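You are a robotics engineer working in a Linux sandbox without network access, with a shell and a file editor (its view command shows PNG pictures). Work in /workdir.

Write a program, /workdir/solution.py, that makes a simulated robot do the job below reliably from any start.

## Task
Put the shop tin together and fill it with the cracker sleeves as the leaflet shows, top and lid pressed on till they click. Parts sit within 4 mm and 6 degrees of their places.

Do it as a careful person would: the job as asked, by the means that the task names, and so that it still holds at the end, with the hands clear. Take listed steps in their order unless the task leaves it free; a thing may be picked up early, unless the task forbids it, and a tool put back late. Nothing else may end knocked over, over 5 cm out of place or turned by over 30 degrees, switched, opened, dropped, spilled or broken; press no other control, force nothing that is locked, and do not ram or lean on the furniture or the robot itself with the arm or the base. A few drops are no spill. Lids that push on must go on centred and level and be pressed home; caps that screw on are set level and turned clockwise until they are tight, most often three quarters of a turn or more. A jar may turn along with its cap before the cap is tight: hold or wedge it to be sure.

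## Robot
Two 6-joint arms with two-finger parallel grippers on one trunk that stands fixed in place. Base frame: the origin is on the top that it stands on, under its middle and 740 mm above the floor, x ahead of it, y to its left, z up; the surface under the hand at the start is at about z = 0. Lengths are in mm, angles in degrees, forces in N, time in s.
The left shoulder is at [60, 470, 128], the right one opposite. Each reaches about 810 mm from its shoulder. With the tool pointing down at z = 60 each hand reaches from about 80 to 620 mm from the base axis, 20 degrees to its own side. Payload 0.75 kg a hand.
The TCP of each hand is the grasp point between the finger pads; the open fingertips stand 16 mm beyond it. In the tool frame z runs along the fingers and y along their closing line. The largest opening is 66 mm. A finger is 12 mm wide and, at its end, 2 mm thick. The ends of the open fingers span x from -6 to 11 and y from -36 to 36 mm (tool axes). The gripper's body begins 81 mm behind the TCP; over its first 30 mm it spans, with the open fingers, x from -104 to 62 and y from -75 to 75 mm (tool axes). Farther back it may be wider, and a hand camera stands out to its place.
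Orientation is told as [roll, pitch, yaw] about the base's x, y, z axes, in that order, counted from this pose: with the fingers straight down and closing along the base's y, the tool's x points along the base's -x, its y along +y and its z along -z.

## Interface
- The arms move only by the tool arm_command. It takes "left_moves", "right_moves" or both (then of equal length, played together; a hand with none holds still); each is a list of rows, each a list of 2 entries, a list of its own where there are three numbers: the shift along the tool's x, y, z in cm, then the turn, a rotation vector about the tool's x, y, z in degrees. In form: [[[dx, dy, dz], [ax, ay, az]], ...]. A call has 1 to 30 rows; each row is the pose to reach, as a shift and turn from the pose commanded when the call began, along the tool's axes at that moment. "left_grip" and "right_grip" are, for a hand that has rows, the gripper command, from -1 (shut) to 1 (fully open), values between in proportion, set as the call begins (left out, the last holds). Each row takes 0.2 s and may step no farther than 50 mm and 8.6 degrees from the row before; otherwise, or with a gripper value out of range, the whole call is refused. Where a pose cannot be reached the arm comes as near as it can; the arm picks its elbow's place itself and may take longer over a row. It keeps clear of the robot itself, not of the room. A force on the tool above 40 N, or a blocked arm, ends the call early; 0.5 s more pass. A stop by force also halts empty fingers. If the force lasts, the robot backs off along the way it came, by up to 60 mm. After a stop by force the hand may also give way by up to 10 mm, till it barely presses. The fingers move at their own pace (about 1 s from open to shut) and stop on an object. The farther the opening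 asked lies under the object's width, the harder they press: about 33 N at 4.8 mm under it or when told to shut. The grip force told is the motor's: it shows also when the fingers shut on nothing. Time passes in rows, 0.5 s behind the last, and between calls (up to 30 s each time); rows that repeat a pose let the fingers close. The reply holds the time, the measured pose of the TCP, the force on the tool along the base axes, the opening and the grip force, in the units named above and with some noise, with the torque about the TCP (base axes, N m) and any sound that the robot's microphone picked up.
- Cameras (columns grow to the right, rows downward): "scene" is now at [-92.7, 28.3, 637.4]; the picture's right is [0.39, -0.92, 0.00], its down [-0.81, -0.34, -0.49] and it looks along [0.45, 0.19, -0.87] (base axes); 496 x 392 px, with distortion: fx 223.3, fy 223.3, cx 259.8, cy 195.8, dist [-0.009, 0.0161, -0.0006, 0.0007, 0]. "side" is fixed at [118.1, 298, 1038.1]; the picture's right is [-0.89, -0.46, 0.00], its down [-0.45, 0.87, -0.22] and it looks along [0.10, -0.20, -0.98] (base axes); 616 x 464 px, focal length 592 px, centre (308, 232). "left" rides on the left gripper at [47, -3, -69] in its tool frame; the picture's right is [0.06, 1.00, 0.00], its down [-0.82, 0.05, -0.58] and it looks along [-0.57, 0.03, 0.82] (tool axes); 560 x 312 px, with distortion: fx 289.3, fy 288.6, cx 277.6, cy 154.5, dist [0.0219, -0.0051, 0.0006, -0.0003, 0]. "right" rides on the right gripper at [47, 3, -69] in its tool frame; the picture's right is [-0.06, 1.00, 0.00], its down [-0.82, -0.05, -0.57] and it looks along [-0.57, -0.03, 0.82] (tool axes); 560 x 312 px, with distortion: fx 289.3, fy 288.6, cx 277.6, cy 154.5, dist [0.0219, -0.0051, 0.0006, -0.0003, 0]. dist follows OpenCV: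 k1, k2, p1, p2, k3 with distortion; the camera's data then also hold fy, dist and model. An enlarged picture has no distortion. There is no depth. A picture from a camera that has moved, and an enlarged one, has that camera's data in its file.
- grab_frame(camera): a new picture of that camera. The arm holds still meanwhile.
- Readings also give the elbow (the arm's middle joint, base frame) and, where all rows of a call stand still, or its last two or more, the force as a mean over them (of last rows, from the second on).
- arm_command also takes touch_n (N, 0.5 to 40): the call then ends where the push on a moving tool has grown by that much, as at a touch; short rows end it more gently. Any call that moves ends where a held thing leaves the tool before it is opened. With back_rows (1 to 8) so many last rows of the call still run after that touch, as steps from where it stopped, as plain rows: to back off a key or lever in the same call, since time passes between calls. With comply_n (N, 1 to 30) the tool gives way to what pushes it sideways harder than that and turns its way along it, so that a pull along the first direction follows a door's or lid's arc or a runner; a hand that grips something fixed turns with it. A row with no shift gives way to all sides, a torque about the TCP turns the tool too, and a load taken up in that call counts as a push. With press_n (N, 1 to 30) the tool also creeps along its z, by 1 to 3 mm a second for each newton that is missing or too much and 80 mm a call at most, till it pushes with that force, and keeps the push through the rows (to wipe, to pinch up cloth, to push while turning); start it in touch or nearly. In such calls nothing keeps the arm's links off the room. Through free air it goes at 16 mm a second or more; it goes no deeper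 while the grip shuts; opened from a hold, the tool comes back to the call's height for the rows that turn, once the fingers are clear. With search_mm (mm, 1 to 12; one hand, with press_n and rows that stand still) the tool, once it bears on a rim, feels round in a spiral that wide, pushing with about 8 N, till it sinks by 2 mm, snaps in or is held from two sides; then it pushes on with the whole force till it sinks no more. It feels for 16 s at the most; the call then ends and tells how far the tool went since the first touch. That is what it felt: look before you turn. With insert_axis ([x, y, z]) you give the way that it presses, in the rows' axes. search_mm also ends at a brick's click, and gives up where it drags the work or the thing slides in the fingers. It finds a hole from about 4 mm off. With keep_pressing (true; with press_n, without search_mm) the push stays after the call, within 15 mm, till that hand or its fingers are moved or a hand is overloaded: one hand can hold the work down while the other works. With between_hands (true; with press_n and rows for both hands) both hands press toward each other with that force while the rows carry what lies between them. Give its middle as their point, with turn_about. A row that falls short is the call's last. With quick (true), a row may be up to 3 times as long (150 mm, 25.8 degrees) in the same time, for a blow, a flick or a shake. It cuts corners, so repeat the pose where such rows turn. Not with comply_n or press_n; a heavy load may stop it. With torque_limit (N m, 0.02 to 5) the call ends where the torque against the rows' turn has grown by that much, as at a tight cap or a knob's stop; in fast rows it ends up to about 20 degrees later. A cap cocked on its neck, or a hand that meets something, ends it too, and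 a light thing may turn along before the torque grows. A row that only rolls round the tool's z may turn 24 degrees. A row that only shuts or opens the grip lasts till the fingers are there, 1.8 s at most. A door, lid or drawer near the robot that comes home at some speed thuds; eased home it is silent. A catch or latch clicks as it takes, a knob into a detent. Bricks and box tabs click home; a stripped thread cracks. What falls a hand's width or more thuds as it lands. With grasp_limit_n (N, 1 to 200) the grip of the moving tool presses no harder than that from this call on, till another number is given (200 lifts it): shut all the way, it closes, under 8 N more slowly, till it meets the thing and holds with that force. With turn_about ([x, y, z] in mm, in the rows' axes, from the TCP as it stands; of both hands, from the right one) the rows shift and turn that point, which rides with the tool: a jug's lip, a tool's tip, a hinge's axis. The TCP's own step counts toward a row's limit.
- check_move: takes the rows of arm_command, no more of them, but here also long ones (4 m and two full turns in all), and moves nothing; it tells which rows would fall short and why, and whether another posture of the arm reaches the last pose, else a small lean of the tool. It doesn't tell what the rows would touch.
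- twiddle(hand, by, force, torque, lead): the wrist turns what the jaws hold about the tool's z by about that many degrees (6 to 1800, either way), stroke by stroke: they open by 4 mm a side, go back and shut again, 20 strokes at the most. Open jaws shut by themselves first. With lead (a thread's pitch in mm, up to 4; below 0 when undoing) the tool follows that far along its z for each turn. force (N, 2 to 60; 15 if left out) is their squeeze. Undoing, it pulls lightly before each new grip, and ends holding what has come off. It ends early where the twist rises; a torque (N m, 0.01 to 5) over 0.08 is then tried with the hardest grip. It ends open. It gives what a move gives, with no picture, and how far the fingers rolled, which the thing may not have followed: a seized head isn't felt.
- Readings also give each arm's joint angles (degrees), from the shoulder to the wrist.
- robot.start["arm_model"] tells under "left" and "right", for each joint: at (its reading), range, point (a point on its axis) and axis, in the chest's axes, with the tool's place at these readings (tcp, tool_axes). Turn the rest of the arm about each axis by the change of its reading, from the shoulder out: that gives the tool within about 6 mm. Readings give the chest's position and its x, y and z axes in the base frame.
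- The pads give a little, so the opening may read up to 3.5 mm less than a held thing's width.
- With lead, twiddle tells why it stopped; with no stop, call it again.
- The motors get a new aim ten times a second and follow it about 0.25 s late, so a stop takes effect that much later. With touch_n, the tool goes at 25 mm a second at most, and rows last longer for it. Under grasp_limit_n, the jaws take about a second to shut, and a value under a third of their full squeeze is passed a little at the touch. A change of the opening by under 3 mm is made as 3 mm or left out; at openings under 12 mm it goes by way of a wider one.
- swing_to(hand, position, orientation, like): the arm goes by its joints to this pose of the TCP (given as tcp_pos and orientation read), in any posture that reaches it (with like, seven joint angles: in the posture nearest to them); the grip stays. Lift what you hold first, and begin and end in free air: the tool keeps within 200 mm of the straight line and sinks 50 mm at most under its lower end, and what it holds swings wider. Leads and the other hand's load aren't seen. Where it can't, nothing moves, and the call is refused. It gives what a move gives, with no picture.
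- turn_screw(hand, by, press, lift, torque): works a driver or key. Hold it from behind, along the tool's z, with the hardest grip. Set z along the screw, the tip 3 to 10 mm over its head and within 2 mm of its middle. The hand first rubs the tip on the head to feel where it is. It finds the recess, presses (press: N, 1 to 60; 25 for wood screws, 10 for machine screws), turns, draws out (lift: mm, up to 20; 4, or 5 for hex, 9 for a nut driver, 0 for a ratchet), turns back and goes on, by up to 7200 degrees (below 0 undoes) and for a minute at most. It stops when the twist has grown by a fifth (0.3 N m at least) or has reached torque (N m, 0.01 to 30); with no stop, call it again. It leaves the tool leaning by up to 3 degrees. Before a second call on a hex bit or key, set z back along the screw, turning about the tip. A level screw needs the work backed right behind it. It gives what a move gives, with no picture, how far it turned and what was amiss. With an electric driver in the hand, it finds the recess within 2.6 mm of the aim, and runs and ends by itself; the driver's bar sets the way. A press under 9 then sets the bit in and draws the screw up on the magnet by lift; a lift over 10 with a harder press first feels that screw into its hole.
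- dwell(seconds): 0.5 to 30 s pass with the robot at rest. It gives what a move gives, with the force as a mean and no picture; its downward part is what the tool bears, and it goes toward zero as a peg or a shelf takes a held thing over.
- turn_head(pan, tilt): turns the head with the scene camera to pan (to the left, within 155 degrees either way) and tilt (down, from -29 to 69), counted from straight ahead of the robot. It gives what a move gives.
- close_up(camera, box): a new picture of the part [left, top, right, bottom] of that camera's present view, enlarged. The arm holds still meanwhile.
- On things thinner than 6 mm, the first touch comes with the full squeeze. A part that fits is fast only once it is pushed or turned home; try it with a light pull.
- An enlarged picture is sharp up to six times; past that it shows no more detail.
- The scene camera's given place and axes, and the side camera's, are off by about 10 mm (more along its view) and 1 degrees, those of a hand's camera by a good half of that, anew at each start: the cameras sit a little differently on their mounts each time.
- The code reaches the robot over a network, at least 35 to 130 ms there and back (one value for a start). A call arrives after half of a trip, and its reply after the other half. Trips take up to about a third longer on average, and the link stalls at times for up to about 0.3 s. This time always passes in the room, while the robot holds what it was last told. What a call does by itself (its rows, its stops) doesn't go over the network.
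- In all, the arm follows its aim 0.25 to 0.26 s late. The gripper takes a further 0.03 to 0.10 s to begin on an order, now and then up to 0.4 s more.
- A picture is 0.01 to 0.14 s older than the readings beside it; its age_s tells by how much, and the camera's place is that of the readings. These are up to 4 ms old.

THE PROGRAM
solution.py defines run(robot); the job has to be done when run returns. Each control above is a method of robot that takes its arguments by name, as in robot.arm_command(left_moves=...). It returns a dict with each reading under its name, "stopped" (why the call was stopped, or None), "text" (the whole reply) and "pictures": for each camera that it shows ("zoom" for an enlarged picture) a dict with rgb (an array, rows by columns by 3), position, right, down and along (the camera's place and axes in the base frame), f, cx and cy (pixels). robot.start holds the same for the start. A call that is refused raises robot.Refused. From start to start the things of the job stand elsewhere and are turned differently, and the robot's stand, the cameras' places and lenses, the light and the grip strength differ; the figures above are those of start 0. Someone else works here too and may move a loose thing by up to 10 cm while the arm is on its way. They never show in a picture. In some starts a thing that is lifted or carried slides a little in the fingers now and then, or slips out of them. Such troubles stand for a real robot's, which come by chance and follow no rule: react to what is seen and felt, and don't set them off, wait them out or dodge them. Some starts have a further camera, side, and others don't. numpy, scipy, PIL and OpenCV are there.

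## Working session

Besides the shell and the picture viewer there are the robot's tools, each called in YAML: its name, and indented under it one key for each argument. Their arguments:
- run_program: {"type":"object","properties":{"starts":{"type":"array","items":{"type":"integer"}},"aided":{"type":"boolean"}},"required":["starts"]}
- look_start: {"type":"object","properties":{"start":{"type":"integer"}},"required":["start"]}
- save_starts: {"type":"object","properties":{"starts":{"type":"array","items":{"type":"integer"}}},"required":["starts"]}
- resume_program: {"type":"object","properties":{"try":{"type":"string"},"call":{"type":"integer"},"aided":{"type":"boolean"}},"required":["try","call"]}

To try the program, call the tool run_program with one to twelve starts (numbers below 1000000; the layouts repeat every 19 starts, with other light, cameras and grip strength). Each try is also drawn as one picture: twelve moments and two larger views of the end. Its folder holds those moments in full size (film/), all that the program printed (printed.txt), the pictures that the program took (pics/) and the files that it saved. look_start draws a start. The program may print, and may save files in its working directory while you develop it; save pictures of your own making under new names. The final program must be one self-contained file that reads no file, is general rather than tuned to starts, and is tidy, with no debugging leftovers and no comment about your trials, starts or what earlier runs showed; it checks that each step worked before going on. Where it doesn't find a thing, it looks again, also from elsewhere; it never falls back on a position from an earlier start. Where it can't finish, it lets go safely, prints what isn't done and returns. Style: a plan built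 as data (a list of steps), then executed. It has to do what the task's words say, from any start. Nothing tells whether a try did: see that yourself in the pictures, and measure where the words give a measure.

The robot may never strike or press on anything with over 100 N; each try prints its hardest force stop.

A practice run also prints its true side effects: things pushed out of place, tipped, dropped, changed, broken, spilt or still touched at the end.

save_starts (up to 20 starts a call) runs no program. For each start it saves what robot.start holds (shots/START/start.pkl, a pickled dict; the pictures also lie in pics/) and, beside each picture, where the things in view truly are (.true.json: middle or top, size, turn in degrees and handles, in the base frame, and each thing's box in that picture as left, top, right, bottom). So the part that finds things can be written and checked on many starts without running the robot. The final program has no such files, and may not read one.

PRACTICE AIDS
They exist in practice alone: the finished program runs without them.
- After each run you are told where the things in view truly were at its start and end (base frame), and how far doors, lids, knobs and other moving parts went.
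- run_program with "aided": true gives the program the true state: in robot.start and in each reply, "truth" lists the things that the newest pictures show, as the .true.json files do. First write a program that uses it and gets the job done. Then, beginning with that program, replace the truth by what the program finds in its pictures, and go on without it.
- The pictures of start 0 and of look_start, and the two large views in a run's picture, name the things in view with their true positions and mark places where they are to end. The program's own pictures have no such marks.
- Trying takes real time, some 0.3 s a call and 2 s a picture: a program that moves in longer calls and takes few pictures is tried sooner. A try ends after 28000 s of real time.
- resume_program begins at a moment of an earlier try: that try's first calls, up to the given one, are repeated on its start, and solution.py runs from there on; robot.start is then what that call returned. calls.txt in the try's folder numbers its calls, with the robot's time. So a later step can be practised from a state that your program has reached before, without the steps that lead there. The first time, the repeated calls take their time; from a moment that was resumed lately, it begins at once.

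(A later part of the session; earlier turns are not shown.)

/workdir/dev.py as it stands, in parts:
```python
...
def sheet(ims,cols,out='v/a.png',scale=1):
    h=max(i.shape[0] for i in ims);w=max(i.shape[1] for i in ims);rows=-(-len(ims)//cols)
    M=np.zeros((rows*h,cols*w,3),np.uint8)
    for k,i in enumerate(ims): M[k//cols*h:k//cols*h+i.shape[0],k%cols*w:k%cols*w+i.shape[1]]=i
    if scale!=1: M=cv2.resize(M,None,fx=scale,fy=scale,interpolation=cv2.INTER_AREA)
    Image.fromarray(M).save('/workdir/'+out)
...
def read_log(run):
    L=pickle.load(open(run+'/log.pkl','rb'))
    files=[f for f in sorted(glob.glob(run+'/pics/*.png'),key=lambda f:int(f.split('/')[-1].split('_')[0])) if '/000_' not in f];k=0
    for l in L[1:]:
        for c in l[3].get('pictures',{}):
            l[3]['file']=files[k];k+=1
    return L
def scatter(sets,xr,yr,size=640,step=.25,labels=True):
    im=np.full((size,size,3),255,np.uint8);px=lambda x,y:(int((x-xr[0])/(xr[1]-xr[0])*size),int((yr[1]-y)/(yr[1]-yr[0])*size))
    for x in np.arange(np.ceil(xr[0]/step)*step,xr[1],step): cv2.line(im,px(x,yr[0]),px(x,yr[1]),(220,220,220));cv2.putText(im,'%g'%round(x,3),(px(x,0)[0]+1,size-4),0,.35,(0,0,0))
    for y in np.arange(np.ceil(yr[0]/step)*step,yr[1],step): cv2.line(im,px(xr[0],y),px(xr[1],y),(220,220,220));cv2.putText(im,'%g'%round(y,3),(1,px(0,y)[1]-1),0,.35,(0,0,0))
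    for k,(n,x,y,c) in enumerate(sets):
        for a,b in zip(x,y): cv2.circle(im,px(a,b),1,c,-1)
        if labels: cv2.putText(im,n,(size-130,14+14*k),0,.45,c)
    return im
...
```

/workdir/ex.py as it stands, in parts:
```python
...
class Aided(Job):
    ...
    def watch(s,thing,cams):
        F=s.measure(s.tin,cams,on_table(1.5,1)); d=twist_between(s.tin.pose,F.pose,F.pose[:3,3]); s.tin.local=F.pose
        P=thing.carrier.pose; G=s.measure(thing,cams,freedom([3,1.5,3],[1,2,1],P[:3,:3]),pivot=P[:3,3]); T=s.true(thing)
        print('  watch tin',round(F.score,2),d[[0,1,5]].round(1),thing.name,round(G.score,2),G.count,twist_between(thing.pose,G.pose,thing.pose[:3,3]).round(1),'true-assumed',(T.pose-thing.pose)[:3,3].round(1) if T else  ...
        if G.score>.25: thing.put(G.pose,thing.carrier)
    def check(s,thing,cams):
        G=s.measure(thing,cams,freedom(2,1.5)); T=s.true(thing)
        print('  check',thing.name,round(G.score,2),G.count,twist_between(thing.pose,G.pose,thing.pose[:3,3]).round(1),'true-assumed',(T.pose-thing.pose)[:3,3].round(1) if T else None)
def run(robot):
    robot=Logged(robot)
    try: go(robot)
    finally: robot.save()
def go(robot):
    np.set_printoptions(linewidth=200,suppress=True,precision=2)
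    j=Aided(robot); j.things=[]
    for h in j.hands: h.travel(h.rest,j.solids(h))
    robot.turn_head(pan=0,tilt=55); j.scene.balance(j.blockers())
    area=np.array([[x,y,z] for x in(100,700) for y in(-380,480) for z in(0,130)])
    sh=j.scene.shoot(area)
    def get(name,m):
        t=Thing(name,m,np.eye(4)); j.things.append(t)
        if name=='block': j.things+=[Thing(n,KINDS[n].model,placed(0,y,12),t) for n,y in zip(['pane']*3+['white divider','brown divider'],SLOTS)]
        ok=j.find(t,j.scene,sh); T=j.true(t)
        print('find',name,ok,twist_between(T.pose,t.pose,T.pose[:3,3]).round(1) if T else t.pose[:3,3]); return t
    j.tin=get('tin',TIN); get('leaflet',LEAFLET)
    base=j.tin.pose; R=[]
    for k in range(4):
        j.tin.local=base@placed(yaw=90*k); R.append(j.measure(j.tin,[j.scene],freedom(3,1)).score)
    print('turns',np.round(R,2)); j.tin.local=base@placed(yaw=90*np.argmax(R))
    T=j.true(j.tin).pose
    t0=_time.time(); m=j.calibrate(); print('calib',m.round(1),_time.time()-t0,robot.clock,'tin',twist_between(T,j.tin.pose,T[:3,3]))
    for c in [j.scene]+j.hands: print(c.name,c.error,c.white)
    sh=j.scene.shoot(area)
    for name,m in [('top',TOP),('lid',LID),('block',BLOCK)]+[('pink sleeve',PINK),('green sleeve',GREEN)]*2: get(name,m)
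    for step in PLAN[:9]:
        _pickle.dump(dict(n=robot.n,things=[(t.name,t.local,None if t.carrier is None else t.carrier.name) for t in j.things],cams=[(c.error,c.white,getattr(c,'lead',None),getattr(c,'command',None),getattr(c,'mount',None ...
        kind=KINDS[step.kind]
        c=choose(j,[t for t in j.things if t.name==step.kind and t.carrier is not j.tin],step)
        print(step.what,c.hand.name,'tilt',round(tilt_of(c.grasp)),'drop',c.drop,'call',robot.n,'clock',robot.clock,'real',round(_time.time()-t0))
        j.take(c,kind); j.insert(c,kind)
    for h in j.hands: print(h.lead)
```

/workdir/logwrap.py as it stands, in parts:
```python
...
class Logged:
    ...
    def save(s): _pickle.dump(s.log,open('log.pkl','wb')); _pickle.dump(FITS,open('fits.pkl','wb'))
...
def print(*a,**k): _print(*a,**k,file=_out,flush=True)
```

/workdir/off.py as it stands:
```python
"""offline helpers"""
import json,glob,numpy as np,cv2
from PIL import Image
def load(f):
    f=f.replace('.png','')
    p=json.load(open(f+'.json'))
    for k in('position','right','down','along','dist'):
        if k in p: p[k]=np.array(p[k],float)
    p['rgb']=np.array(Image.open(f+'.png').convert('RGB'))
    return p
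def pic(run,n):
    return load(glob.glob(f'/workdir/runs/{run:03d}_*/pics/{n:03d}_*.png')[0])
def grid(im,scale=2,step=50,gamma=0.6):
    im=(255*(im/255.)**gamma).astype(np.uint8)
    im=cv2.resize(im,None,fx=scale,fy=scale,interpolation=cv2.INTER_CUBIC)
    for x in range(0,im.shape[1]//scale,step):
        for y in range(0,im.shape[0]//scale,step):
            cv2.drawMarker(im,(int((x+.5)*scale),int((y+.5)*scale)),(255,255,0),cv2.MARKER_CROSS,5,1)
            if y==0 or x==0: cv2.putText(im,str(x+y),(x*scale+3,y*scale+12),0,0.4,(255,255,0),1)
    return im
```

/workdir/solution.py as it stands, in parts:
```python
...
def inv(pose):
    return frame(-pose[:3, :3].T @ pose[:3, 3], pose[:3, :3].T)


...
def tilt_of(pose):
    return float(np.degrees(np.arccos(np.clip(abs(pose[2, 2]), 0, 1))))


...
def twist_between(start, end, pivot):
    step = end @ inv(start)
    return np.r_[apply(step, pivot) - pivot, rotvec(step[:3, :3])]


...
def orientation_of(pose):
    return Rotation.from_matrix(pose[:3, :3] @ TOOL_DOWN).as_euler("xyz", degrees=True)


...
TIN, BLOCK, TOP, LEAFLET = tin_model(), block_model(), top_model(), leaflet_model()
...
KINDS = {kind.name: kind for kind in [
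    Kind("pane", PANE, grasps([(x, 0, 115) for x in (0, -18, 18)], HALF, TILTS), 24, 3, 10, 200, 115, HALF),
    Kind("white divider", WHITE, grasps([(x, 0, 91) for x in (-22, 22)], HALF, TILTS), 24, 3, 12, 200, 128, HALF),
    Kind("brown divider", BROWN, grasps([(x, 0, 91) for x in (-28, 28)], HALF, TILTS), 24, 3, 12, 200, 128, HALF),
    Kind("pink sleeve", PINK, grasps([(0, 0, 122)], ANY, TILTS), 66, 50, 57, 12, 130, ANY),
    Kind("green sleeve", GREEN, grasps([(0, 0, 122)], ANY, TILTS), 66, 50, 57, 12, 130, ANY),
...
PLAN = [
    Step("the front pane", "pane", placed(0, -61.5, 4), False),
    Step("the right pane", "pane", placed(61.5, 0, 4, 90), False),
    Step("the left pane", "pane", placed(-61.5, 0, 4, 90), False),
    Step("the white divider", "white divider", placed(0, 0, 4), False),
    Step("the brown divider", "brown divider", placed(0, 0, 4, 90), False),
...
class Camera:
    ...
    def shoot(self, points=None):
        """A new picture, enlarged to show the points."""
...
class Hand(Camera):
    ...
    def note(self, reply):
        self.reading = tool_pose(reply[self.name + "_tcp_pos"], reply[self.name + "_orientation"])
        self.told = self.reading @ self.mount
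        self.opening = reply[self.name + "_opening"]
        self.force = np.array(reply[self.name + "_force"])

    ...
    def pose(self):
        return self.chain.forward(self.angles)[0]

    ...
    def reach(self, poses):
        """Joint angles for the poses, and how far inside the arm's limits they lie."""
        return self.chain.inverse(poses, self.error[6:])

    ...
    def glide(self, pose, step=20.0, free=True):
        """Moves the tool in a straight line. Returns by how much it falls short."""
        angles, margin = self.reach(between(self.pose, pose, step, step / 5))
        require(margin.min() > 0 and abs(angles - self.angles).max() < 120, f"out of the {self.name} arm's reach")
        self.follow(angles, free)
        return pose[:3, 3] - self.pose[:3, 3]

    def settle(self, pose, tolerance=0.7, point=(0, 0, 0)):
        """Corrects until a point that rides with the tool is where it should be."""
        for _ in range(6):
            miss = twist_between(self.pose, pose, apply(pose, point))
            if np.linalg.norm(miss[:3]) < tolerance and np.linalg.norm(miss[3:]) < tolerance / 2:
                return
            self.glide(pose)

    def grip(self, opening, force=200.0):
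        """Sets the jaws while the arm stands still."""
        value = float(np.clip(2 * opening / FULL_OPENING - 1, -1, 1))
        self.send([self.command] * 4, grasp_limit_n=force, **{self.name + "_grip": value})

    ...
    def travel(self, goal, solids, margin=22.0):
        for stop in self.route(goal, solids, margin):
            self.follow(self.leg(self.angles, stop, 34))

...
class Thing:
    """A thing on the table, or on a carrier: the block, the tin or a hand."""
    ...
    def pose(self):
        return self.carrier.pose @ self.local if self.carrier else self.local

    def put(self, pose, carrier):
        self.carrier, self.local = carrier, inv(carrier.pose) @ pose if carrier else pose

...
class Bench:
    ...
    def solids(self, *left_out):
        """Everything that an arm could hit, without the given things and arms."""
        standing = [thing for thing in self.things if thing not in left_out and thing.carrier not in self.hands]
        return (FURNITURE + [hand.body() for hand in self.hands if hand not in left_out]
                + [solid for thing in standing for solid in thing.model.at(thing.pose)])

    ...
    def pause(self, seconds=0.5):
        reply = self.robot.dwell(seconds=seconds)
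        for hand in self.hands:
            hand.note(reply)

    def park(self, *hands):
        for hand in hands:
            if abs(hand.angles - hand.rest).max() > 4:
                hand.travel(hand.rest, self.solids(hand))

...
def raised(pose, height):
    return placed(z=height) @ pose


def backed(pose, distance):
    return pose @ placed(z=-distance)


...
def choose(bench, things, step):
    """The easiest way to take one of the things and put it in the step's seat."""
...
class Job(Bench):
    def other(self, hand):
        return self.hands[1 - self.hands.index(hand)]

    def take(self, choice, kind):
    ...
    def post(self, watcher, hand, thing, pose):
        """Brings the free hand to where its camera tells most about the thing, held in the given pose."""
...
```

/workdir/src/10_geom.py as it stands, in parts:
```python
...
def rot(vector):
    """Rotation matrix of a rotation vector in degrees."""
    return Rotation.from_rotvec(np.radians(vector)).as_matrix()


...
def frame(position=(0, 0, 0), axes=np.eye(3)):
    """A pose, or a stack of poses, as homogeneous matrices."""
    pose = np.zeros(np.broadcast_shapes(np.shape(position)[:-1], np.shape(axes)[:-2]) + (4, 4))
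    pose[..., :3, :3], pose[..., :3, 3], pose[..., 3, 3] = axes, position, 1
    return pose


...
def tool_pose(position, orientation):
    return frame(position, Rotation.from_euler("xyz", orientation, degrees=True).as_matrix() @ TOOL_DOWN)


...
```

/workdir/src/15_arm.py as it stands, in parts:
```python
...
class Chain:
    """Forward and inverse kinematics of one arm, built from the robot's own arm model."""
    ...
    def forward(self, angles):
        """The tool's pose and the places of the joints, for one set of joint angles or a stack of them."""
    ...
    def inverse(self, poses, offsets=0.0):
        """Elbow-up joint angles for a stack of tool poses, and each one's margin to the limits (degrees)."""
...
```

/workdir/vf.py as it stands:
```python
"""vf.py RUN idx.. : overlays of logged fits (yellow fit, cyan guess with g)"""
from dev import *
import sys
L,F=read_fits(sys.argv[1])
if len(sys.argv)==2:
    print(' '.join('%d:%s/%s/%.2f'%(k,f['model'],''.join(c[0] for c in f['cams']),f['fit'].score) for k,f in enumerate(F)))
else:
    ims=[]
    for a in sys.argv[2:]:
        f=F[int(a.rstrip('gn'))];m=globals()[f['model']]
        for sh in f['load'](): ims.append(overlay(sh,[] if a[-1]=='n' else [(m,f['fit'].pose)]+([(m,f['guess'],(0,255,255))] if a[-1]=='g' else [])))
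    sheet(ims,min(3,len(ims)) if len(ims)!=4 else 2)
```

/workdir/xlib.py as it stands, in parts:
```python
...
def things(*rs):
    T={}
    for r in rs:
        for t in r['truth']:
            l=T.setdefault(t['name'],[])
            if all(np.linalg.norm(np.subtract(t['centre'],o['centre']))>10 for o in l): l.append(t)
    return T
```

```bash
cd /workdir; grep -v 'cand ' runs/009_start0/out.txt | sed -n '4,200p' | cut -c1-150 | awk '/down/{printf "%s |", substr($0,9,index($0,"]")-8); d=1; next} {if(d)print ""; d=0; print}' | sed 's/  */ /g'
```

```text
calib [ 0.8 1.6 3.7 0.9 1.8 1.1 1.5 20.5 1.2 1.2 1.8 1.1 1. 1.5] 110.53520917892456 137.7 tin [-2.65 -0.88 0. 0. 0. -0.55]
scene [-14.05 5.82 10.86 -0.05 0.14 -1.2 ] [0.96 1.01 1.04]
left [-4.14 1.25 -3.1 0.45 0.07 -0.12 1.99 0.74 -0.91 -3.04 -1.04 2.36] [0.92 0.93 0.94]
right [-7.46 -0.02 12.84 0.46 0.24 0.32 -0.07 -0.25 0.29 -0.41 0.91 3.32] [1.03 1.04 1.05]
find top True [-4.3 -0.5 -1. 0. 0. -0.8]
find lid True [-1.2 -2.8 0. 0. 0. 2. ]
find block True [299.96 282.44 0. ]
find pink sleeve True [-0.6 -3. 0. 0. 0. 81. ]
find green sleeve True [-4.3 0.9 0. 0. 0. 95. ]
find pink sleeve True [-1.8 -3.2 0. 0. 0. 82. ]
find green sleeve True [ -1.7 -1.9 0. -0. -0. -122. ]
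the front pane left tilt 0 drop 14.0 call 89 clock 137.7 real 151
 confirm block 0.66 203 [ 2.8 1.4 0. 0. 0. -0. ] true-fit [-1.7 -0.9 0. ]
 watch tin 0.52 [ 0.5 -0.1 0.1] pane 0.42 303 [-0.2 -0.2 1.9 -0.4 -0.1 0.3] true-assumed [2.1 1.3 2. ] open 1.9
 watch tin 0.49 [0.1 0. 0. ] pane 0.31 317 [ 0.1 2. -0.5 -0.3 -0.4 -0.4] true-assumed [ 2.9 0.5 -0.2] open 1.9
108 [-0.3 0.3 1.8] |101 [-0.1 -0.2 -1.7] |89 [ 0.4 -0.2 -0.2] |75 [ 0.7 0.5 -1. ] |61 [ 0.6 -0.2 -0.7] |47 [ 0. 0.1 -0.3] |33 [ 0.2 -0.4 -0.8] |19 [0.4 0.2 0.5] |15 [ 0.2 0.1 -1.2] |
 check pane 0.53 104 [-0.2 -1.5 -0.6 -0.1 -0.2 0.2] true-assumed [ 1.5 -0.4 0. ]
the right pane left tilt 36 drop 16.0 call 151 clock 249.5 real 267
 confirm block 0.69 339 [ 0.9 -0.4 0. 0. 0. -0.2] true-fit [-2.6 -0.4 0. ]
 watch tin 0.46 [ 0.2 -0.7 0.5] pane 0.45 119 [ 0.3 2.8 2. 0.5 -0.3 0.2] true-assumed [2.9 2.8 2.3] open 1.9
 watch tin 0.46 [-0. -0. -0.] pane 0.53 133 [ 0.1 -1. 1.3 -0.5 -0. 0. ] true-assumed [3. 0.4 1.7] open 1.9
108 [ 0.5 -0.2 2. ] |101 [ 0.1 -1.5 -4.4] |89 [ 0.3 -0.9 -3. ] |75 [-0.3 -0.3 3.9] |61 [-0.1 -0.1 4.2] |47 [-0.1 -0.2 0.5] |33 [-0.1 -0.3 0.4] |17 [ 0.2 -0.5 2.5] |
 check pane 0.37 48 [ 0.1 -0.9 0.8 0.5 0.4 0.1] true-assumed [3.7 0. 0. ]
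the left pane left tilt 0 drop 14.0 call 210 clock 345.2 real 380
 confirm block 0.62 248 [-1.9 -1.3 0. 0. 0. 0.1] true-fit [-0.7 0.8 0. ]
 watch tin 0.61 [-0.1 -0.4 -0. ] pane 0.48 286 [-2.7 0.8 1.5 -0.3 -0. 0. ] true-assumed [-0.1 2.3 1. ] open 1.9
 watch tin 0.57 [-0. -0. -0.] pane 0.5 293 [-0.1 -0.3 0.2 0.1 0. -0. ] true-assumed [ 2. 0.4 -0. ] open 1.9
108 [-0.4 0.4 -0.7] |101 [ 0. -0.3 0.2] |89 [ 0.1 -0.7 0.3] |75 [ 0.6 -0.3 -1.7] |61 [-0.3 -0.7 1.3] |47 [-0.6 -0.3 0.2] |33 [-0.7 -0.2 -1.6] |19 [-0.2 -0.2 0.2] |15 [-0.2 0.1 0.1] |
 check pane 0.3 138 [-2.2 -0.9 1.5 0.2 0.6 1. ] true-assumed [1.2 1.6 0. ]
the white divider left tilt 0 drop 0.0 call 274 clock 444.9 real 497
 confirm block 0.56 264 [-0.4 -0.8 0. 0. 0. 0.1] true-fit [-0.3 2.6 0. ]
 watch tin 0.45 [ 0.3 -0.9 0.1] white divider 0.75 277 [-0.7 1.2 1.9 -0.4 0.1 -0.1] true-assumed [1.2 2.5 2.7] open 1.8
 watch tin 0.43 [0. 0.1 0. ] white divider 0.65 319 [ 0.1 -0.3 -0.4 -0.2 -0.2 -0. ] true-assumed [ 2.5 1.1 -0.3] open 1.8
121 [-0.4 -0.6 -2.5] |114 [-0.3 0.9 0.2] |102 [ 0.4 0.5 -0.5] |88 [ 0. -0.1 0.7] |74 [1.4 0.4 0.7] |60 [-0.7 -0.8 2.4] |46 [ 0.6 -0.7 1.4] |32 [0.3 0.4 0.9] |18 [-0.2 -0.3 -0.9] |1 [ 0.4 0.1 -0.1] |
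 check white divider 0.59 268 [ 0.3 -1.3 -0.2 -0. -0.1 -0.1] true-assumed [ 1.7 -0.1 0. ]
the brown divider left tilt 0 drop 0.0 call 337 clock 545.4 real 611
 confirm block 0.5 300 [-1.5 0.7 0. 0. 0. -0.5] true-fit [-0.9 2. 0. ]
 watch tin 0.51 [-0.2 -0.2 -0.1] brown divider 0.56 309 [-4.5 0.4 -0.9 -0.4 2.2 0.1] true-assumed [-0.3 2.4 -0.6] open 1.8
 watch tin 0.51 [ 0. -0. -0.] brown divider 0.58 300 [ 0.1 -0.2 0.6 -0.1 0. -0.1] true-assumed [2.9 1.3 0.6] open 1.8
121 [ 0.8 -1.3 1.9] |114 [-0.9 -0.5 0.3] |102 [-1. -0.3 0.2] |88 [ 0.3 -0. 1.2] |74 [-0.3 0. -1.8] |60 [-0.2 -0.7 1.2] |46 [-0.6 -0.6 2. ] |32 [-0.4 0.3 -2.2] |18 [-0.2 0.7 -0.5] |1 [-0.1 -0. 0.2] |
 check brown divider 0.36 237 [ 0.6 -0.4 0.1 0.2 -0.1 0.3] true-assumed [1.9 0.1 0. ]
the pink sleeve at the back left left tilt 12 drop 4.0 call 407 clock 656.0 real 733
 confirm pink sleeve 0.31 72 [ 0.5 -1.3 0. 0. 0. 0. ] true-fit [0.1 4.3 0. ]
 watch tin 0.45 [0. 0.2 0. ] pink sleeve 0.39 248 [ 0.4 -0.3 0.8 -0.6 -0.9 0. ] true-assumed [ 2. 2.1 -1.4] open 46.1
 watch tin 0.46 [-0. -0.1 -0. ] pink sleeve 0.38 251 [-0.2 0.1 -1.1 0. -0.1 0. ] true-assumed [ 2.9 2.3 -1.2] open 46.1
123 [-0.5 0. -1.7] |116 [ 1.1 -0. -0.3] |104 [ 0.7 -0.3 -1.4] |90 [ 0.5 0.1 -0.4] |76 [0.3 0.2 0.6] |62 [-0.2 -0.1 0.5] |48 [-0.9 0.1 -2.6] |34 [-1. 0. -2.6] |20 [-0.6 0.5 -2.4] |5 [-0.8 1.1 -2.9] |
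 check pink sleeve 0.27 142 [-1.7 1. 2.5 1.4 0.8 -0. ] true-assumed [ 3. -0.1 0. ]
the pink sleeve at the front right right tilt 12 drop 12.0 call 469 clock 753.7 real 841
 confirm pink sleeve 0.29 63 [-2.6 0.5 0. 0. 0. 0. ] true-fit [4.4 2.6 0. ]
 watch tin 0.37 [-0.4 0. 0. ] pink sleeve 0.36 234 [ 2.5 0.5 -0.8 -0.2 0.3 -0. ] true-assumed [ 4.9 2. -1.7] open 44.6
 watch tin 0.37 [0. 0. 0.] pink sleeve 0.37 234 [-0.4 0.1 -1.6 -0. 0.2 -0. ] true-assumed [ 1.3 0.9 -0.2] open 44.6
123 [ 0. -0.7 -0. ] |116 [-0.3 -0.1 -2. ] |104 [ 0.3 -1.2 -0.6] |90 [ 0.3 -0.6 -0.7] |76 [-0.5 0.8 0.5] |62 [ 0.3 0.3 -3.3] |48 [0.1 0. 2.8] |34 [0.3 0.1 3.7] |20 [0.7 0.4 2.3] |13 [-1.3 -0.3 0.6] |
 check pink sleeve 0.3 163 [-2.9 -1.6 2.1 -0.9 1. -0. ] true-assumed [3.1 1.1 0. ]
the green sleeve at the back right left tilt 24 drop 8.0 call 540 clock 863.8 real 960
 confirm green sleeve 0.34 64 [-0.5 -2.6 0. 0. 0. 0. ] true-fit [2.1 4.6 0. ]
 watch tin 0.43 [0.5 0.2 0.1] green sleeve 0.47 214 [-0.1 2.9 -0.4 0. -0.5 0. ] true-assumed [2.1 4.3 0.6] open 45.8
 watch tin 0.43 [-0. 0.1 0.1] green sleeve 0.46 221 [-0.3 -0.5 0.7 -0.2 0.2 -0. ] true-assumed [2.7 1.6 0.6] open 45.8
123 [ 0.4 0.6 -1.3] |116 [ 0.3 0.1 -0.1] |104 [-0. -0.2 -0.2] |90 [-0.7 -0.5 0.4] |76 [ 0.4 -0.3 -0.4] |62 [-0.5 -1. -1.3] |48 [-2. 0.2 -0.6] |34 [ 0.4 -0.5 -0.1] |20 [-0.2 -0.4 -0.5] |9 [ 0.2 -0.8 1.1] |
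 check green sleeve 0.31 160 [ 0.3 -1.6 2.1 -1.8 0.3 -0. ] true-assumed [2.6 3.4 0. ]
the green sleeve at the front left left tilt 0 drop 14.0 call 600 clock 958.3 real 1067
 confirm green sleeve 0.29 50 [-0.5 0. 0. 0. 0. 0. ] true-fit [ 4.9 -0.9 0. ]
 watch tin 0.45 [-0.2 -0.3 -0.2] green sleeve 0.45 241 [-0.4 3.7 0.5 1.4 -1.1 0. ] true-assumed [1.8 2.8 0.3] open 45.0
 watch tin 0.45 [-0. 0. 0.] green sleeve 0.44 254 [ 0.3 -0.3 -0.7 -0.2 -0.3 0. ] true-assumed [3.4 0.8 0.4] open 45.0
123 [-0.9 -0.1 0.1] |116 [ 0.5 -0.3 -1.3] |104 [0.5 0.8 2.4] |90 [ 0.5 -0.2 2.6] |76 [ 0.4 -1. 2.2] |62 [ 1.3 -0.9 -0.8] |48 [0. 0.5 1.2] |34 [ 0.1 -0.3 2.3] |20 [ 0.6 -0. -0.8] |15 [-0.3 0.2 -0.7] |
 check green sleeve 0.28 173 [-0.2 -2. 0.9 0.7 -0. -0. ] true-assumed [ 2.1 -1.8 0. ]
[[ 0.21 -1.02 -0.81 -0.19 -0.2 -0.18]
 [ 0.24 0.69 -0.07 0.26 0.28 0.21]]
[[ 0.54 -0.46 -0.86 -0.7 0.14 0.56]
 [ 0.73 1.31 -0.33 -0.07 0.29 0.69]]
```

```bash
cd /workdir; cat > s1.py <<'E'
from dev import *
import sys
np.set_printoptions(linewidth=200,suppress=True,precision=2)
def servo(run):
    L=read_log(run);s=L[0][3];D={}
    for h in('left','right'):
        ch=Chain(s['arm_model'][h],frame(s['chest position'],np.array(s['chest axes']).T));rd=lambda r:tool_pose(r[h+'_tcp_pos'],r[h+'_orientation'])
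        cmd=rd(s);q=ch.inverse(cmd)[0][0];D[h]=[]
        for n,name,kw,r,dt in L[1:]:
            if name=='swing_to' and kw['hand']==h: cmd=tool_pose(kw['position'],kw['orientation'])
            if h+'_tcp_pos' not in r: continue
            q1=ch.inverse(rd(r))[0][0]
            if h+'_moves' in kw:
                P=[cmd@frame(np.array(a)*10,rot(b)) for a,b in kw[h+'_moves']];c=ch.inverse(np.array([cmd]+P))[0];cmd=P[-1]
                T,pl=ch.forward(q1);out=lambda a,b:np.hypot(*(a-pl[1])[:2])-np.hypot(*(b-pl[1])[:2])
                D[h].append(dict(n=n,e=c[-1]-q1,dq=q1-q,q=q1,last=c[-1]-c[max(len(c)-7,0)],rows=len(P),x=[out(pl[2],pl[1]),out(pl[4],pl[2]),out(T[:3,3],pl[4])],F=r[h+'_force'],c=c,q0=q))
            q=q1
    return D
if __name__=='__main__':
    D=servo(sys.argv[1]);ims=[]
    for h in D:
        d=D[h];e=np.array([x['e'] for x in d]);dq=np.array([x['dq'] for x in d]);la=np.array([x['last'] for x in d]);X=np.array([x['x'] for x in d]);Q=np.array([x['q'] for x in d])
        for j in range(6):
            x=[Q[:,0]/100,(X[:,0]+X[:,1])/500,X[:,1]/300,Q[:,3]/100,X[:,2]/200,Q[:,5]/150][j]
            up=(dq[:,j]>.15)&(la[:,j]>0);dn=(dq[:,j]<-.15)&(la[:,j]<0);big=abs(dq[:,j])>3
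            ims.append(scatter([('%s j%d'%(h,j+1),x[up&big],e[up&big,j],(255,0,0)),('',x[up&~big],e[up&~big,j],(255,160,0)),('',x[dn&big],e[dn&big,j],(0,0,255)),('',x[dn&~big],e[dn&~big,j],(0,190,190))],(-1.2,1.4),(-1.8,1.8),300,.5))
    sheet(ims,6)
E
python s1.py runs/009_start0
```

```text
(no output)
```

View /workdir/v/a.png

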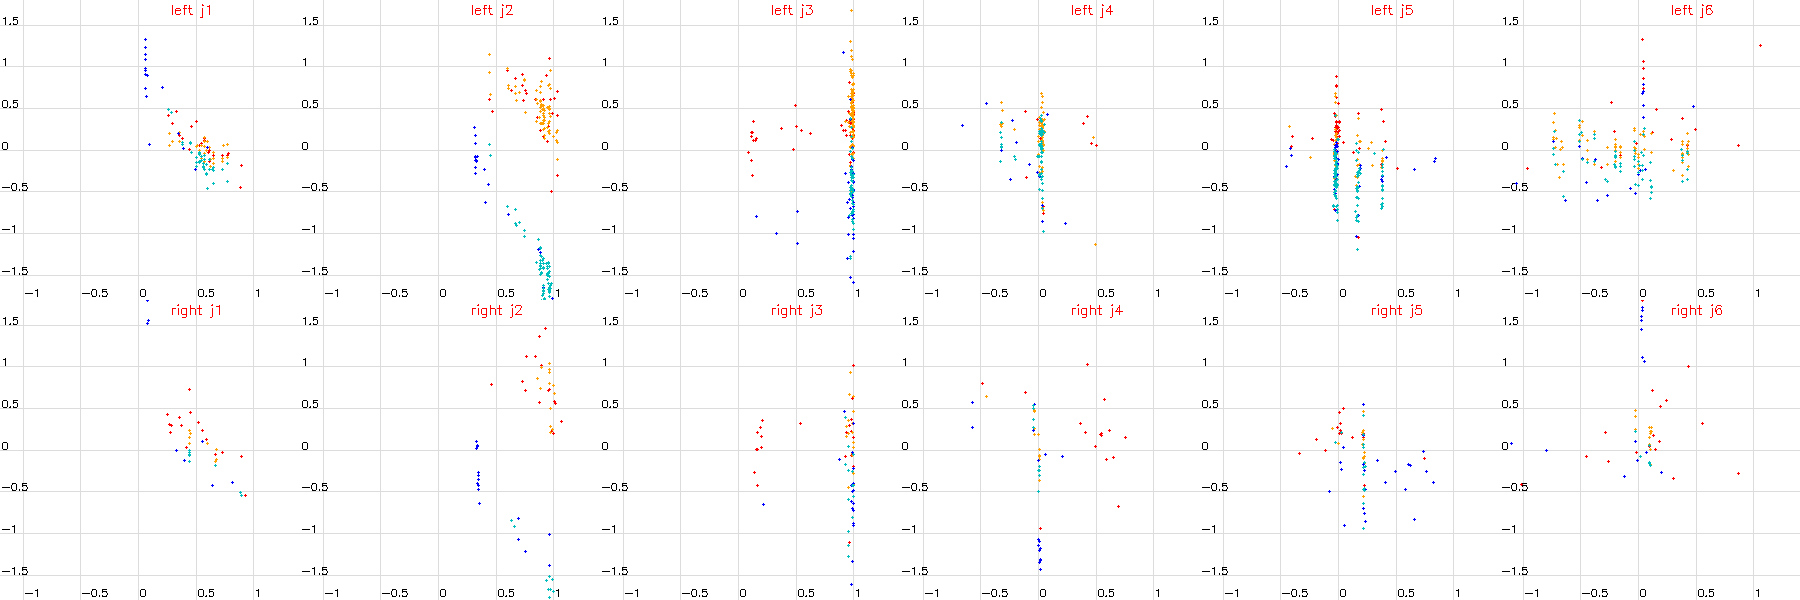

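```bash
cd /workdir; cat > t.py <<'E'
from s1 import *
D=servo('runs/009_start0')
for h in D:
    for x in D[h]:
        if x['q'][0]<12 and x['q'][1]<-25: print(h[0],x['n'],x['e'],x['F'])
E
python t.py
```

```text
l 1 [ 0.06 -0.13  0.14 -0.5   0.34 -0.24] [4.8, -2.6, 7.7]
l 34 [ 0.89 -0.08 -0.8  -0.86  0.19  0.53] [1.2, -0.5, -6.4]
l 90 [ 1.07  0.52 -0.31 -0.78 -0.01  0.72] [-0.1, 0.5, 0.7]
l 150 [ 0.98 -0.07  0.16 -0.73  0.33  1.33] [5.9, -1.0, 5.8]
l 151 [ 1.01 -0.01  0.02 -0.74  0.31  1.15] [6.0, -1.7, 6.6]
l 152 [ 1.21  0.09 -0.13 -0.75  0.27  1.14] [2.5, -1.6, 2.2]
l 210 [ 1.23  0.27 -0.03 -0.67  0.23  1.07] [6.1, -0.6, 6.4]
l 211 [ 1.23  0.3  -0.13 -0.68  0.19  1.16] [3.9, 0.2, 2.2]
l 274 [ 0.95 -0.09  0.11 -0.69  0.26  0.39] [5.5, -1.6, 6.1]
l 275 [ 0.92 -0.01  0.06 -0.7   0.1   0.65] [4.3, -0.2, 3.3]
l 337 [ 0.91 -0.12  0.22 -0.63  0.17  0.98] [5.0, -1.2, 6.1]
l 338 [ 0.82 -0.   -0.05 -0.65  0.14  0.58] [5.6, -1.4, 4.8]
l 406 [ 1.33 -0.21  0.21 -0.76  0.2   0.71] [5.7, -0.7, 5.3]
l 407 [ 1.32 -0.17  0.15 -0.76  0.22  0.7 ] [4.8, -1.8, 5.2]
l 408 [ 1.31 -0.15  0.04 -0.78  0.09  0.98] [4.7, 0.1, 4.1]
l 469 [ 0.64  0.17 -0.31 -0.71  0.56  0.85] [6.4, -1.5, 5.9]
l 538 [ 1.15 -0.13  0.12 -0.66  0.27  0.78] [6.4, 0.9, 6.1]
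l 541 [ 1.23  0.01 -0.23 -0.69  0.17  0.95] [2.1, 1.2, -1.1]
l 600 [ 0.74 -0.28  0.35 -0.73  0.22  0.73] [5.5, -1.4, 5.1]
l 601 [ 0.8  -0.22  0.19 -0.75  0.14  0.39] [3.1, 0.5, 2.5]
l 653 [ 1.09  0.07 -0.13 -0.98  0.28  0.68] [5.0, -0.8, 6.3]
r 2 [ 1.52 -0.4   0.21 -1.03  0.08  1.06] [6.0, 2.1, 5.7]
r 58 [ 1.8   0.05  0.01 -1.32 -0.24  1.44] [6.4, 2.2, 5.8]
r 149 [ 2.18 -0.3   0.27 -1.19  0.19  2.02] [6.4, 0.5, 6.5]
r 208 [ 2.13 -0.48  0.35 -1.21  0.24  1.56] [7.2, 2.2, 5.7]
r 273 [ 2.42 -0.27  0.02 -1.35  0.2   2.21] [6.5, 2.5, 5.8]
r 336 [ 1.93 -0.43  0.16 -1.15 -0.16  1.79] [7.2, 2.1, 7.1]
r 405 [ 1.55 -0.64 -0.65 -1.1   0.44  1.11] [0.4, 0.5, -6.0]
r 468 [ 1.84 -0.35  0.16 -1.08  0.32  1.68] [6.7, 1.1, 4.8]
r 470 [ 1.78 -0.19 -0.11 -0.99  0.22  1.64] [4.1, 0.6, 2.0]
r 539 [ 1.89  0.1  -0.27 -0.95  0.5   1.61] [6.9, 2.9, 5.8]
r 540 [ 1.92  0.07 -0.29 -0.95  0.45  1.54] [6.2, 2.4, 5.3]
r 599 [ 2.8   0.02  0.01 -1.43 -0.21  2.24] [6.5, 1.9, 7.6]
r 652 [ 2.22  0.05 -0.43 -1.32  0.2   1.7 ] [7.3, 1.3, 7.4]
```

```bash
cd /workdir; python - <<'E'
s=open('ex.py').read()
a=s.index('def run(robot)')
open('aid.py','w').write(s[:a]+'''
def dump(j,robot,tag):
    _pickle.dump(dict(n=robot.n,things=[(t.name,t.local,None if t.carrier is None else t.carrier.name) for t in j.things],cams=[(c.error,c.white,getattr(c,'lead',None),getattr(c,'command',None),getattr(c,'mount',None)) for c in [j.scene]+j.hands]),open('state%s.pkl'%tag,'wb'))
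def restore(robot,cls):
    import base64
    start,st=_pickle.loads(base64.b64decode(BLOB));now=robot.start
    for c,p in start['pictures'].items(): p['rgb']=np.zeros((392,496,3) if c=='scene' else (312,560,3))
    robot.start=start;j=cls(robot)
    M={'tin':TIN,'block':BLOCK,'leaflet':LEAFLET}
    j.things=[Thing(n,M[n] if n in M else KINDS[n].model,l) for n,l,c in st['things']]
    for t,(n,l,c) in zip(j.things,st['things']):
        t.carrier=None if c is None else [x for x in j.things+j.hands if x.name==c][0]
        if t.carrier in j.hands: t.carrier.load=t
    j.tin=j.things[0]
    for c,v in zip([j.scene]+j.hands,st['cams']):
        c.error,c.white=v[:2]
        if v[2] is not None: c.lead,c.command=v[2:4]
    j.pause();j.scene.shoot();return j
def run(robot):
    np.set_printoptions(linewidth=200,suppress=True,precision=2)
    robot=Logged(robot)
    try: go(robot)
    finally: robot.save()
''')
open('ex_full.py','w').write(s[s.index('def go(robot)'):])
E
cat > mk.sh <<'E'
#!/bin/bash
# mk.sh EX [RUN STATE [STARTRUN]]
cat src/[0-8]*.py logwrap.py aid.py $1 > solution.py
if [ -n "$2" ]; then python - "$2" "$3" "${4:-$2}" >> solution.py <<'P'
import sys,pickle,base64,glob
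g=lambda r:sorted(glob.glob('runs/'+r+'*'))[0]
st=pickle.load(open(g(sys.argv[1])+'/state%s.pkl'%sys.argv[2],'rb'));print('BLOB=%r'%base64.b64encode(pickle.dumps((pickle.load(open(g(sys.argv[3])+'/log.pkl','rb'))[0][3],st))));print('resume at',st['n'],file=sys.stderr)
P
fi
python -c "import ast;ast.parse(open('solution.py').read())"
E
cat > ex2.py <<'E'
def go(robot):
    j=restore(robot,Aided)
    t=[t for t in j.things if t.name=='green sleeve' and t.carrier is None][0];t.carrier=j.tin;t.local=PLAN[8].seat
    for h in j.hands:
        P=h.reading;r=robot.swing_to(hand=h.name,position=P[:3,3].tolist(),orientation=orientation_of(P).tolist());h.note(r);h.command=P
        print('swing',r['clock'],twist_between(P,h.reading,P[:3,3]))
        h.lead=np.array([[-0.15, -1.2, -0.55, -0.4, -0.3, -0.4], [0.15, 0.6, 0.55, 0.4, 0.3, 0.4]])
    for step in PLAN[9:]:
        kind=KINDS[step.kind]
        choice=choose(j,[t for t in j.things if t.name==step.kind],step)
        hand,thing,watcher=choice.hand,choice.thing,j.other(choice.hand)
        print(step.what,hand.name,tilt_of(choice.grasp))
        j.take(choice,kind)
        entry=(115 if step.kind=='top' else j.things[2].pose[2,3]+51)-choice.seat[2,3]
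        tool = lambda height: raised(j.tin.pose @ choice.seat, height) @ inv(thing.local)
        hand.travel(hand.reach(tool(entry + 32))[0][0], j.solids(hand))
        j.post(watcher, hand, thing, raised(j.tin.pose @ choice.seat, entry+10))
        for height in (entry + 30, entry + 5):
            hand.glide(tool(height), 6); hand.settle(tool(height), 0.7, thing.local[:3, 3]); j.pause(); j.watch(thing, [watcher, j.scene])
        hand.settle(tool(entry + 4), 0.7, thing.local[:3, 3])
        for height in np.arange(entry,-25,-4):
            short = hand.glide(tool(height), 4, free=False)
            print("   down", round(height), short.round(1), hand.force, thing.pose[2,3].round(1),[x for x in robot.log[-1][3]['text'].split('\n') if 'ound' in x or 'click' in x])
            if short[2] < -7: break
        j.pause(); j.watch(thing, [watcher, j.scene])
        for f in (6,12,18,24,30):
            r=robot.arm_command(**{hand.name+'_moves':[[[0,0,0],[0,0,0]]]*12},press_n=f); hand.note(r)
            print('press',f,thing.pose[:3,3].round(1),hand.force,r['stopped'],[k for k in r['text'].split('\n') if not k.startswith(('left','right','chest','head','truth'))])
            j.watch(thing, [watcher, j.scene])
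            if 'click' in r['text']: break
        P=hand.reading;r=robot.swing_to(hand=hand.name,position=P[:3,3].tolist(),orientation=orientation_of(P).tolist());hand.note(r);hand.command=P
        print('swing',r['clock'],twist_between(P,hand.reading,P[:3,3]),hand.force)
        hand.grip(kind.release); j.pause(); hand.load=None; thing.put(thing.pose,j.tin)
        hand.glide(backed(hand.pose, 20), 6); hand.glide(backed(hand.pose, 50)); j.pause()
        j.check(thing,[watcher,j.scene]); j.park(watcher,hand); dump(j,robot,step.kind)
E
./mk.sh ex2.py 009 8; tail -3 runs/009_start0/calls.txt | cut -c1-150
```

```text
651 1035.8 s close_up
652 1039.3 s arm_command
653 1043.8 s arm_commandresume at 600
```

resume_program:
  try: "009_start0"
  call: 653
  aided: true

```text
start 0: the program ran to its end; ended at 1263 s after 178 calls; force stops 0; side effects: none; picture: runs/010_start0/film.png
truly, at the start (base frame, mm): blue shop tin middle [310.0, 41.0, 58.0], turned -87.0 degrees; clear pane middle [215.0, 301.0, 74.0], turned -102.0 degrees; clear pane middle [260.0, 292.0, 74.0], turned -102.0 degrees; clear pane middle [304.0, 283.0, 74.0], turned -102.0 degrees; white divider middle [345.0, 274.0, 62.0], turned -102.0 degrees; brown divider middle [390.0, 265.0, 62.0], turned -102.0 degrees; green cracker sleeve middle [143.0, 47.0, 63.0], turned -95.0 degrees; green cracker sleeve middle [438.0, 9.0, 63.0], turned 122.0 degrees; pink cracker sleeve middle [472.0, 139.0, 63.0], turned -81.0 degrees; pink cracker sleeve middle [451.0, -89.0, 63.0], turned -82.0 degrees; blue tin top middle [303.0, -140.0, 26.0], turned 1.0 degrees; red tin lid middle [355.0, 440.0, 20.0], turned -2.0 degrees; slotted block middle [301.0, 283.0, 17.0],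 turned -102.0 degrees; small green cracker middle [356.0, -285.0, 14.0], turned -20.0 degrees; small green cracker middle [271.0, -285.0, 14.0], turned -90.0 degrees; small green cracker middle [441.0, -285.0, 14.0], turned 50.0 degrees
truly, at the end (base frame, mm): blue shop tin middle [312.0, 40.0, 58.0], turned -86.0 degrees; clear pane middle [250.0, 37.0, 66.0], turned -86.0 degrees; clear pane middle [316.0, -22.0, 66.0], turned -176.0 degrees; clear pane middle [307.0, 103.0, 66.0], turned 4.0 degrees; white divider middle [312.0, 39.0, 54.0], turned -86.0 degrees; brown divider middle [311.0, 39.0, 54.0], turned 4.0 degrees; green cracker sleeve middle [279.0, 66.0, 67.0], turned -58.0 degrees; green cracker sleeve middle [346.0, 14.0, 67.0], turned 111.0 degrees; pink cracker sleeve middle [342.0, 71.0, 67.0], turned -109.0 degrees; pink cracker sleeve middle [283.0, 8.0, 67.0], turned -78.0 degrees; blue tin top middle [312.0, 40.0, 131.0], turned 3.0 degrees; red tin lid middle [312.0, 40.0, 163.0], turned -58.0 degrees; bamboo post middle [228.0, -508.0, 69.0], turned -90.0 degrees; small yellow cracker middle [271.0, -371.0, 14.0], turned -60.0 degrees; small yellow cracker middle [356.0, -371.0, 14.0], turned 10.0 degrees; post holder middle [228.0, -590.0, 10.0], turned -90.0 degrees
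```

```bash
cd /workdir; cut -c1-220 runs/010_start0/out.txt | sed 's/  */ /g'; python vf.py 010
```

```text
swing 1045.8 [-0.1 -0.1 -0.1 0.1 -0. -0. ]
swing 1046.6 [ 0. -0.1 -0.2 0. 0. 0. ]
the top right 8.000000000000027
 confirm top 0.31 215 [-0.5 -2.2 0. 0. 0. -0.1] true-fit [4.8 2.7 1. ]
 watch tin 0.51 [-0.2 -0.5 -0.3] top 0.32 805 [ 1.7 -0.4 -2.4 -0.2 -0.6 3. ] true-assumed [1.8 1.2 0.9] open 3.4
 watch tin 0.56 [-0.1 0.3 0.2] top 0.32 860 [-1. 0.1 0.7 0.3 1.6 0.1] true-assumed [0.3 1.4 2.8] open 3.2
 down 14 [0.7 0.3 1.2] [-2.9 -5.3 -0.2] 113.6 []
 down 10 [-1.1 -0.9 1.1] [ 7.7 15.4 3.1] 110.0 []
 down 6 [-0.5 -0. 0.2] [11. 18.2 3.4] 106.8 []
 down 2 [-1.1 -0. -2.2] [2.2 2.7 5. ] 105.3 []
 down -2 [-1.7 -0. -4.7] [-1. -4. 9.3] 103.8 []
 down -6 [-1.8 -0. -8.5] [ 4.4 9.2 19.7] 103.6 []
 watch tin 0.56 [ 0.1 0.2 -0. ] top 0.32 804 [-0.1 0.1 -1.8 -0.2 0.4 0. ] true-assumed [0.5 1.2 3.4] open 3.4
press 6 [309.7 38.9 102.3] [ 2. 2. 12.6] None ['clock: 1119.2']
 watch tin 0.57 [ 0. 0. -0.] top 0.34 853 [-2. -0.2 2.1 0.1 0.4 0. ] true-assumed [0.3 1.1 4.7] open 3.2
press 12 [308.4 39.2 104.2] [ 5.1 8.7 20.6] None ['clock: 1123.4']
 watch tin 0.58 [-0.1 0. -0.1] top 0.33 857 [-0.6 -0.1 0.5 0.1 0.2 0.3] true-assumed [2.6 0.8 2.8] open 3.2
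press 18 [308.1 39.7 104.7] [ 3.1 6.3 23.6] None ['clock: 1127.5']
 watch tin 0.59 [0.1 0.2 0.1] top 0.33 854 [-0.2 -0.3 -0.1 -0.4 0.2 -0. ] true-assumed [2.9 0.3 2.3] open 3.2
press 24 [309. 40.5 104.7] [ 1.4 2.3 29.3] None ['clock: 1131.4']
 watch tin 0.59 [0.3 0.4 0.1] top 0.34 803 [ 1.5 -0.6 -2.5 -1.3 0.2 -0.4] true-assumed [2. 0.5 1.3] open 3.2
press 30 [312.1 41.7 99. ] [-2.3 -1.5 35.5] None ['clock: 1135.5']
 watch tin 0.6 [0.3 0.7 0.1] top 0.34 779 [-1. -1. 3.1 -0.5 0.5 -0.6] true-assumed [-0.1 0.3 7. ] open 3.2
swing 1137.4 [ 0.1 0. 0.3 -0.16 -0.11 0.46] [-1.2 -2.8 10.6]
 check top 0.32 986 [ 0.2 -3. 1.9 -0.2 0.2 -0.1] true-assumed [ 3.5 -1.6 4.2]
the lid left 0.0
 confirm lid 0.61 90 [ 5.6 -0.8 0. 0. 0. 0. ] true-fit [-4.4 3.6 0. ]
 watch tin 0.58 [0.2 0.5 0.3] lid 0.53 280 [ 0. 0.4 3.6 2.1 0.5 -0. ] true-assumed [3.1 0.6 2.6] open 24.4
 watch tin 0.56 [0.1 0.1 0.1] lid 0.51 271 [ 1.7 -0.6 -1.2 -1.3 -1.9 0. ] true-assumed [ 2.4 0.5 -0.6] open 24.4
 down 16 [-0. 0.1 -2.7] [ 9.5 -15.3 6.1] 156.6 []
 down 12 [-0.1 -0.5 -1.5] [ 2.3 -3.7 5.4] 151.4 []
 down 8 [-0.8 -0. -0.2] [-0.1 0.6 5.2] 146.0 []
 down 4 [-0.5 0. -4.1] [ 10.1 -14.4 6.4] 146.0 []
 down 0 [-1.3 0.5 -6.6] [ 0.3 -2.5 13.5] 144.5 []
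 down -4 [ -1.2 0.9 -10.1] [ 6.2 -9.5 20. ] 144.0 []
 watch tin 0.56 [-0. -0.1 -0. ] lid 0.57 229 [-0.3 0.2 -2. 1.2 3.5 -0. ] true-assumed [1.6 1.3 0.1] open 24.4
press 6 [309.6 39.3 142.4] [ 0.5 0.7 12. ] None ['clock: 1229.2']
 watch tin 0.56 [ 0.1 -0. -0. ] lid 0.55 228 [ 0.3 -0.1 -0.2 -0.1 -0.3 0. ] true-assumed [2.4 0.7 2.6] open 24.4
press 12 [310.4 38.4 141.7] [ 4.2 -5. 20.2] None ['clock: 1232.9']
 watch tin 0.56 [-0.1 -0.1 -0. ] lid 0.56 226 [-0.3 0.3 0.1 0.5 0.1 -0. ] true-assumed [1.6 1.6 2.3] open 24.4
press 18 [310.2 39.1 140.9] [ 2.8 -1.2 21.7] None ['clock: 1236.7', 'heard: snap']
 watch tin 0.56 [ 0.1 -0.1 0. ] lid 0.56 223 [ 0. -0.1 0.1 0.5 -0.1 -0. ] true-assumed [1.8 0.9 3.1] open 24.4
press 24 [310.5 38.9 139.8] [ 2.8 -4. 32.7] None ['clock: 1240.5', 'heard: snap']
 watch tin 0.57 [ 0.1 -0.4 -0.1] lid 0.55 221 [-0.3 0.4 0.2 0.7 0.4 -0. ] true-assumed [1.5 1.1 3.2] open 24.4
press 30 [310.4 38.3 138.3] [ 2.9 -1.9 36.1] None ['clock: 1244.2']
 watch tin 0.56 [ 0. -0.2 0. ] lid 0.57 216 [-0.2 0.8 1.5 0.6 0.3 -0. ] true-assumed [1.6 1.7 4.7] open 24.4
swing 1246.2 [-0. -0.3 0.2 -0.08 -0.06 -0. ] [ 0.6 0. 10.2]
 check lid 0.56 260 [ 7.7 5.1 0. -0.4 -1.9 0. ] true-assumed [9.8 6.2 2. ]
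0:TOP/r/0.31 1:TIN/ls/0.51 2:TOP/ls/0.32 3:TIN/ls/0.56 4:TOP/ls/0.32 5:TIN/ls/0.56 6:TOP/ls/0.32 7:TIN/ls/0.57 8:TOP/ls/0.34 9:TIN/ls/0.58 10:TOP/ls/0.33 11:TIN/ls/0.59 12:TOP/ls/0.33 13:TIN/ls/0.59 14:TOP/ls/0.34 15:TIN/ls/0.60 16:TOP/ls/0.34 17:TOP/ls/0.32 18:LID/l/0.61 19:TIN/rs/0.58 20:LID/rs/0.53 21:TIN/rs/0.56 22:LID/rs/0.51 23:TIN/rs/0.56 24:LID/rs/0.57 25:TIN/rs/0.56 26:LID/rs/0.55 27:TIN/rs/0.56 28:LID/rs/0.56 29:TIN/rs/0.56 30:LID/rs/0.56 31:TIN/rs/0.57 32:LID/rs/0.55 33:TIN/rs/0.56 34:LID/rs/0.57 35:LID/rs/0.56
```

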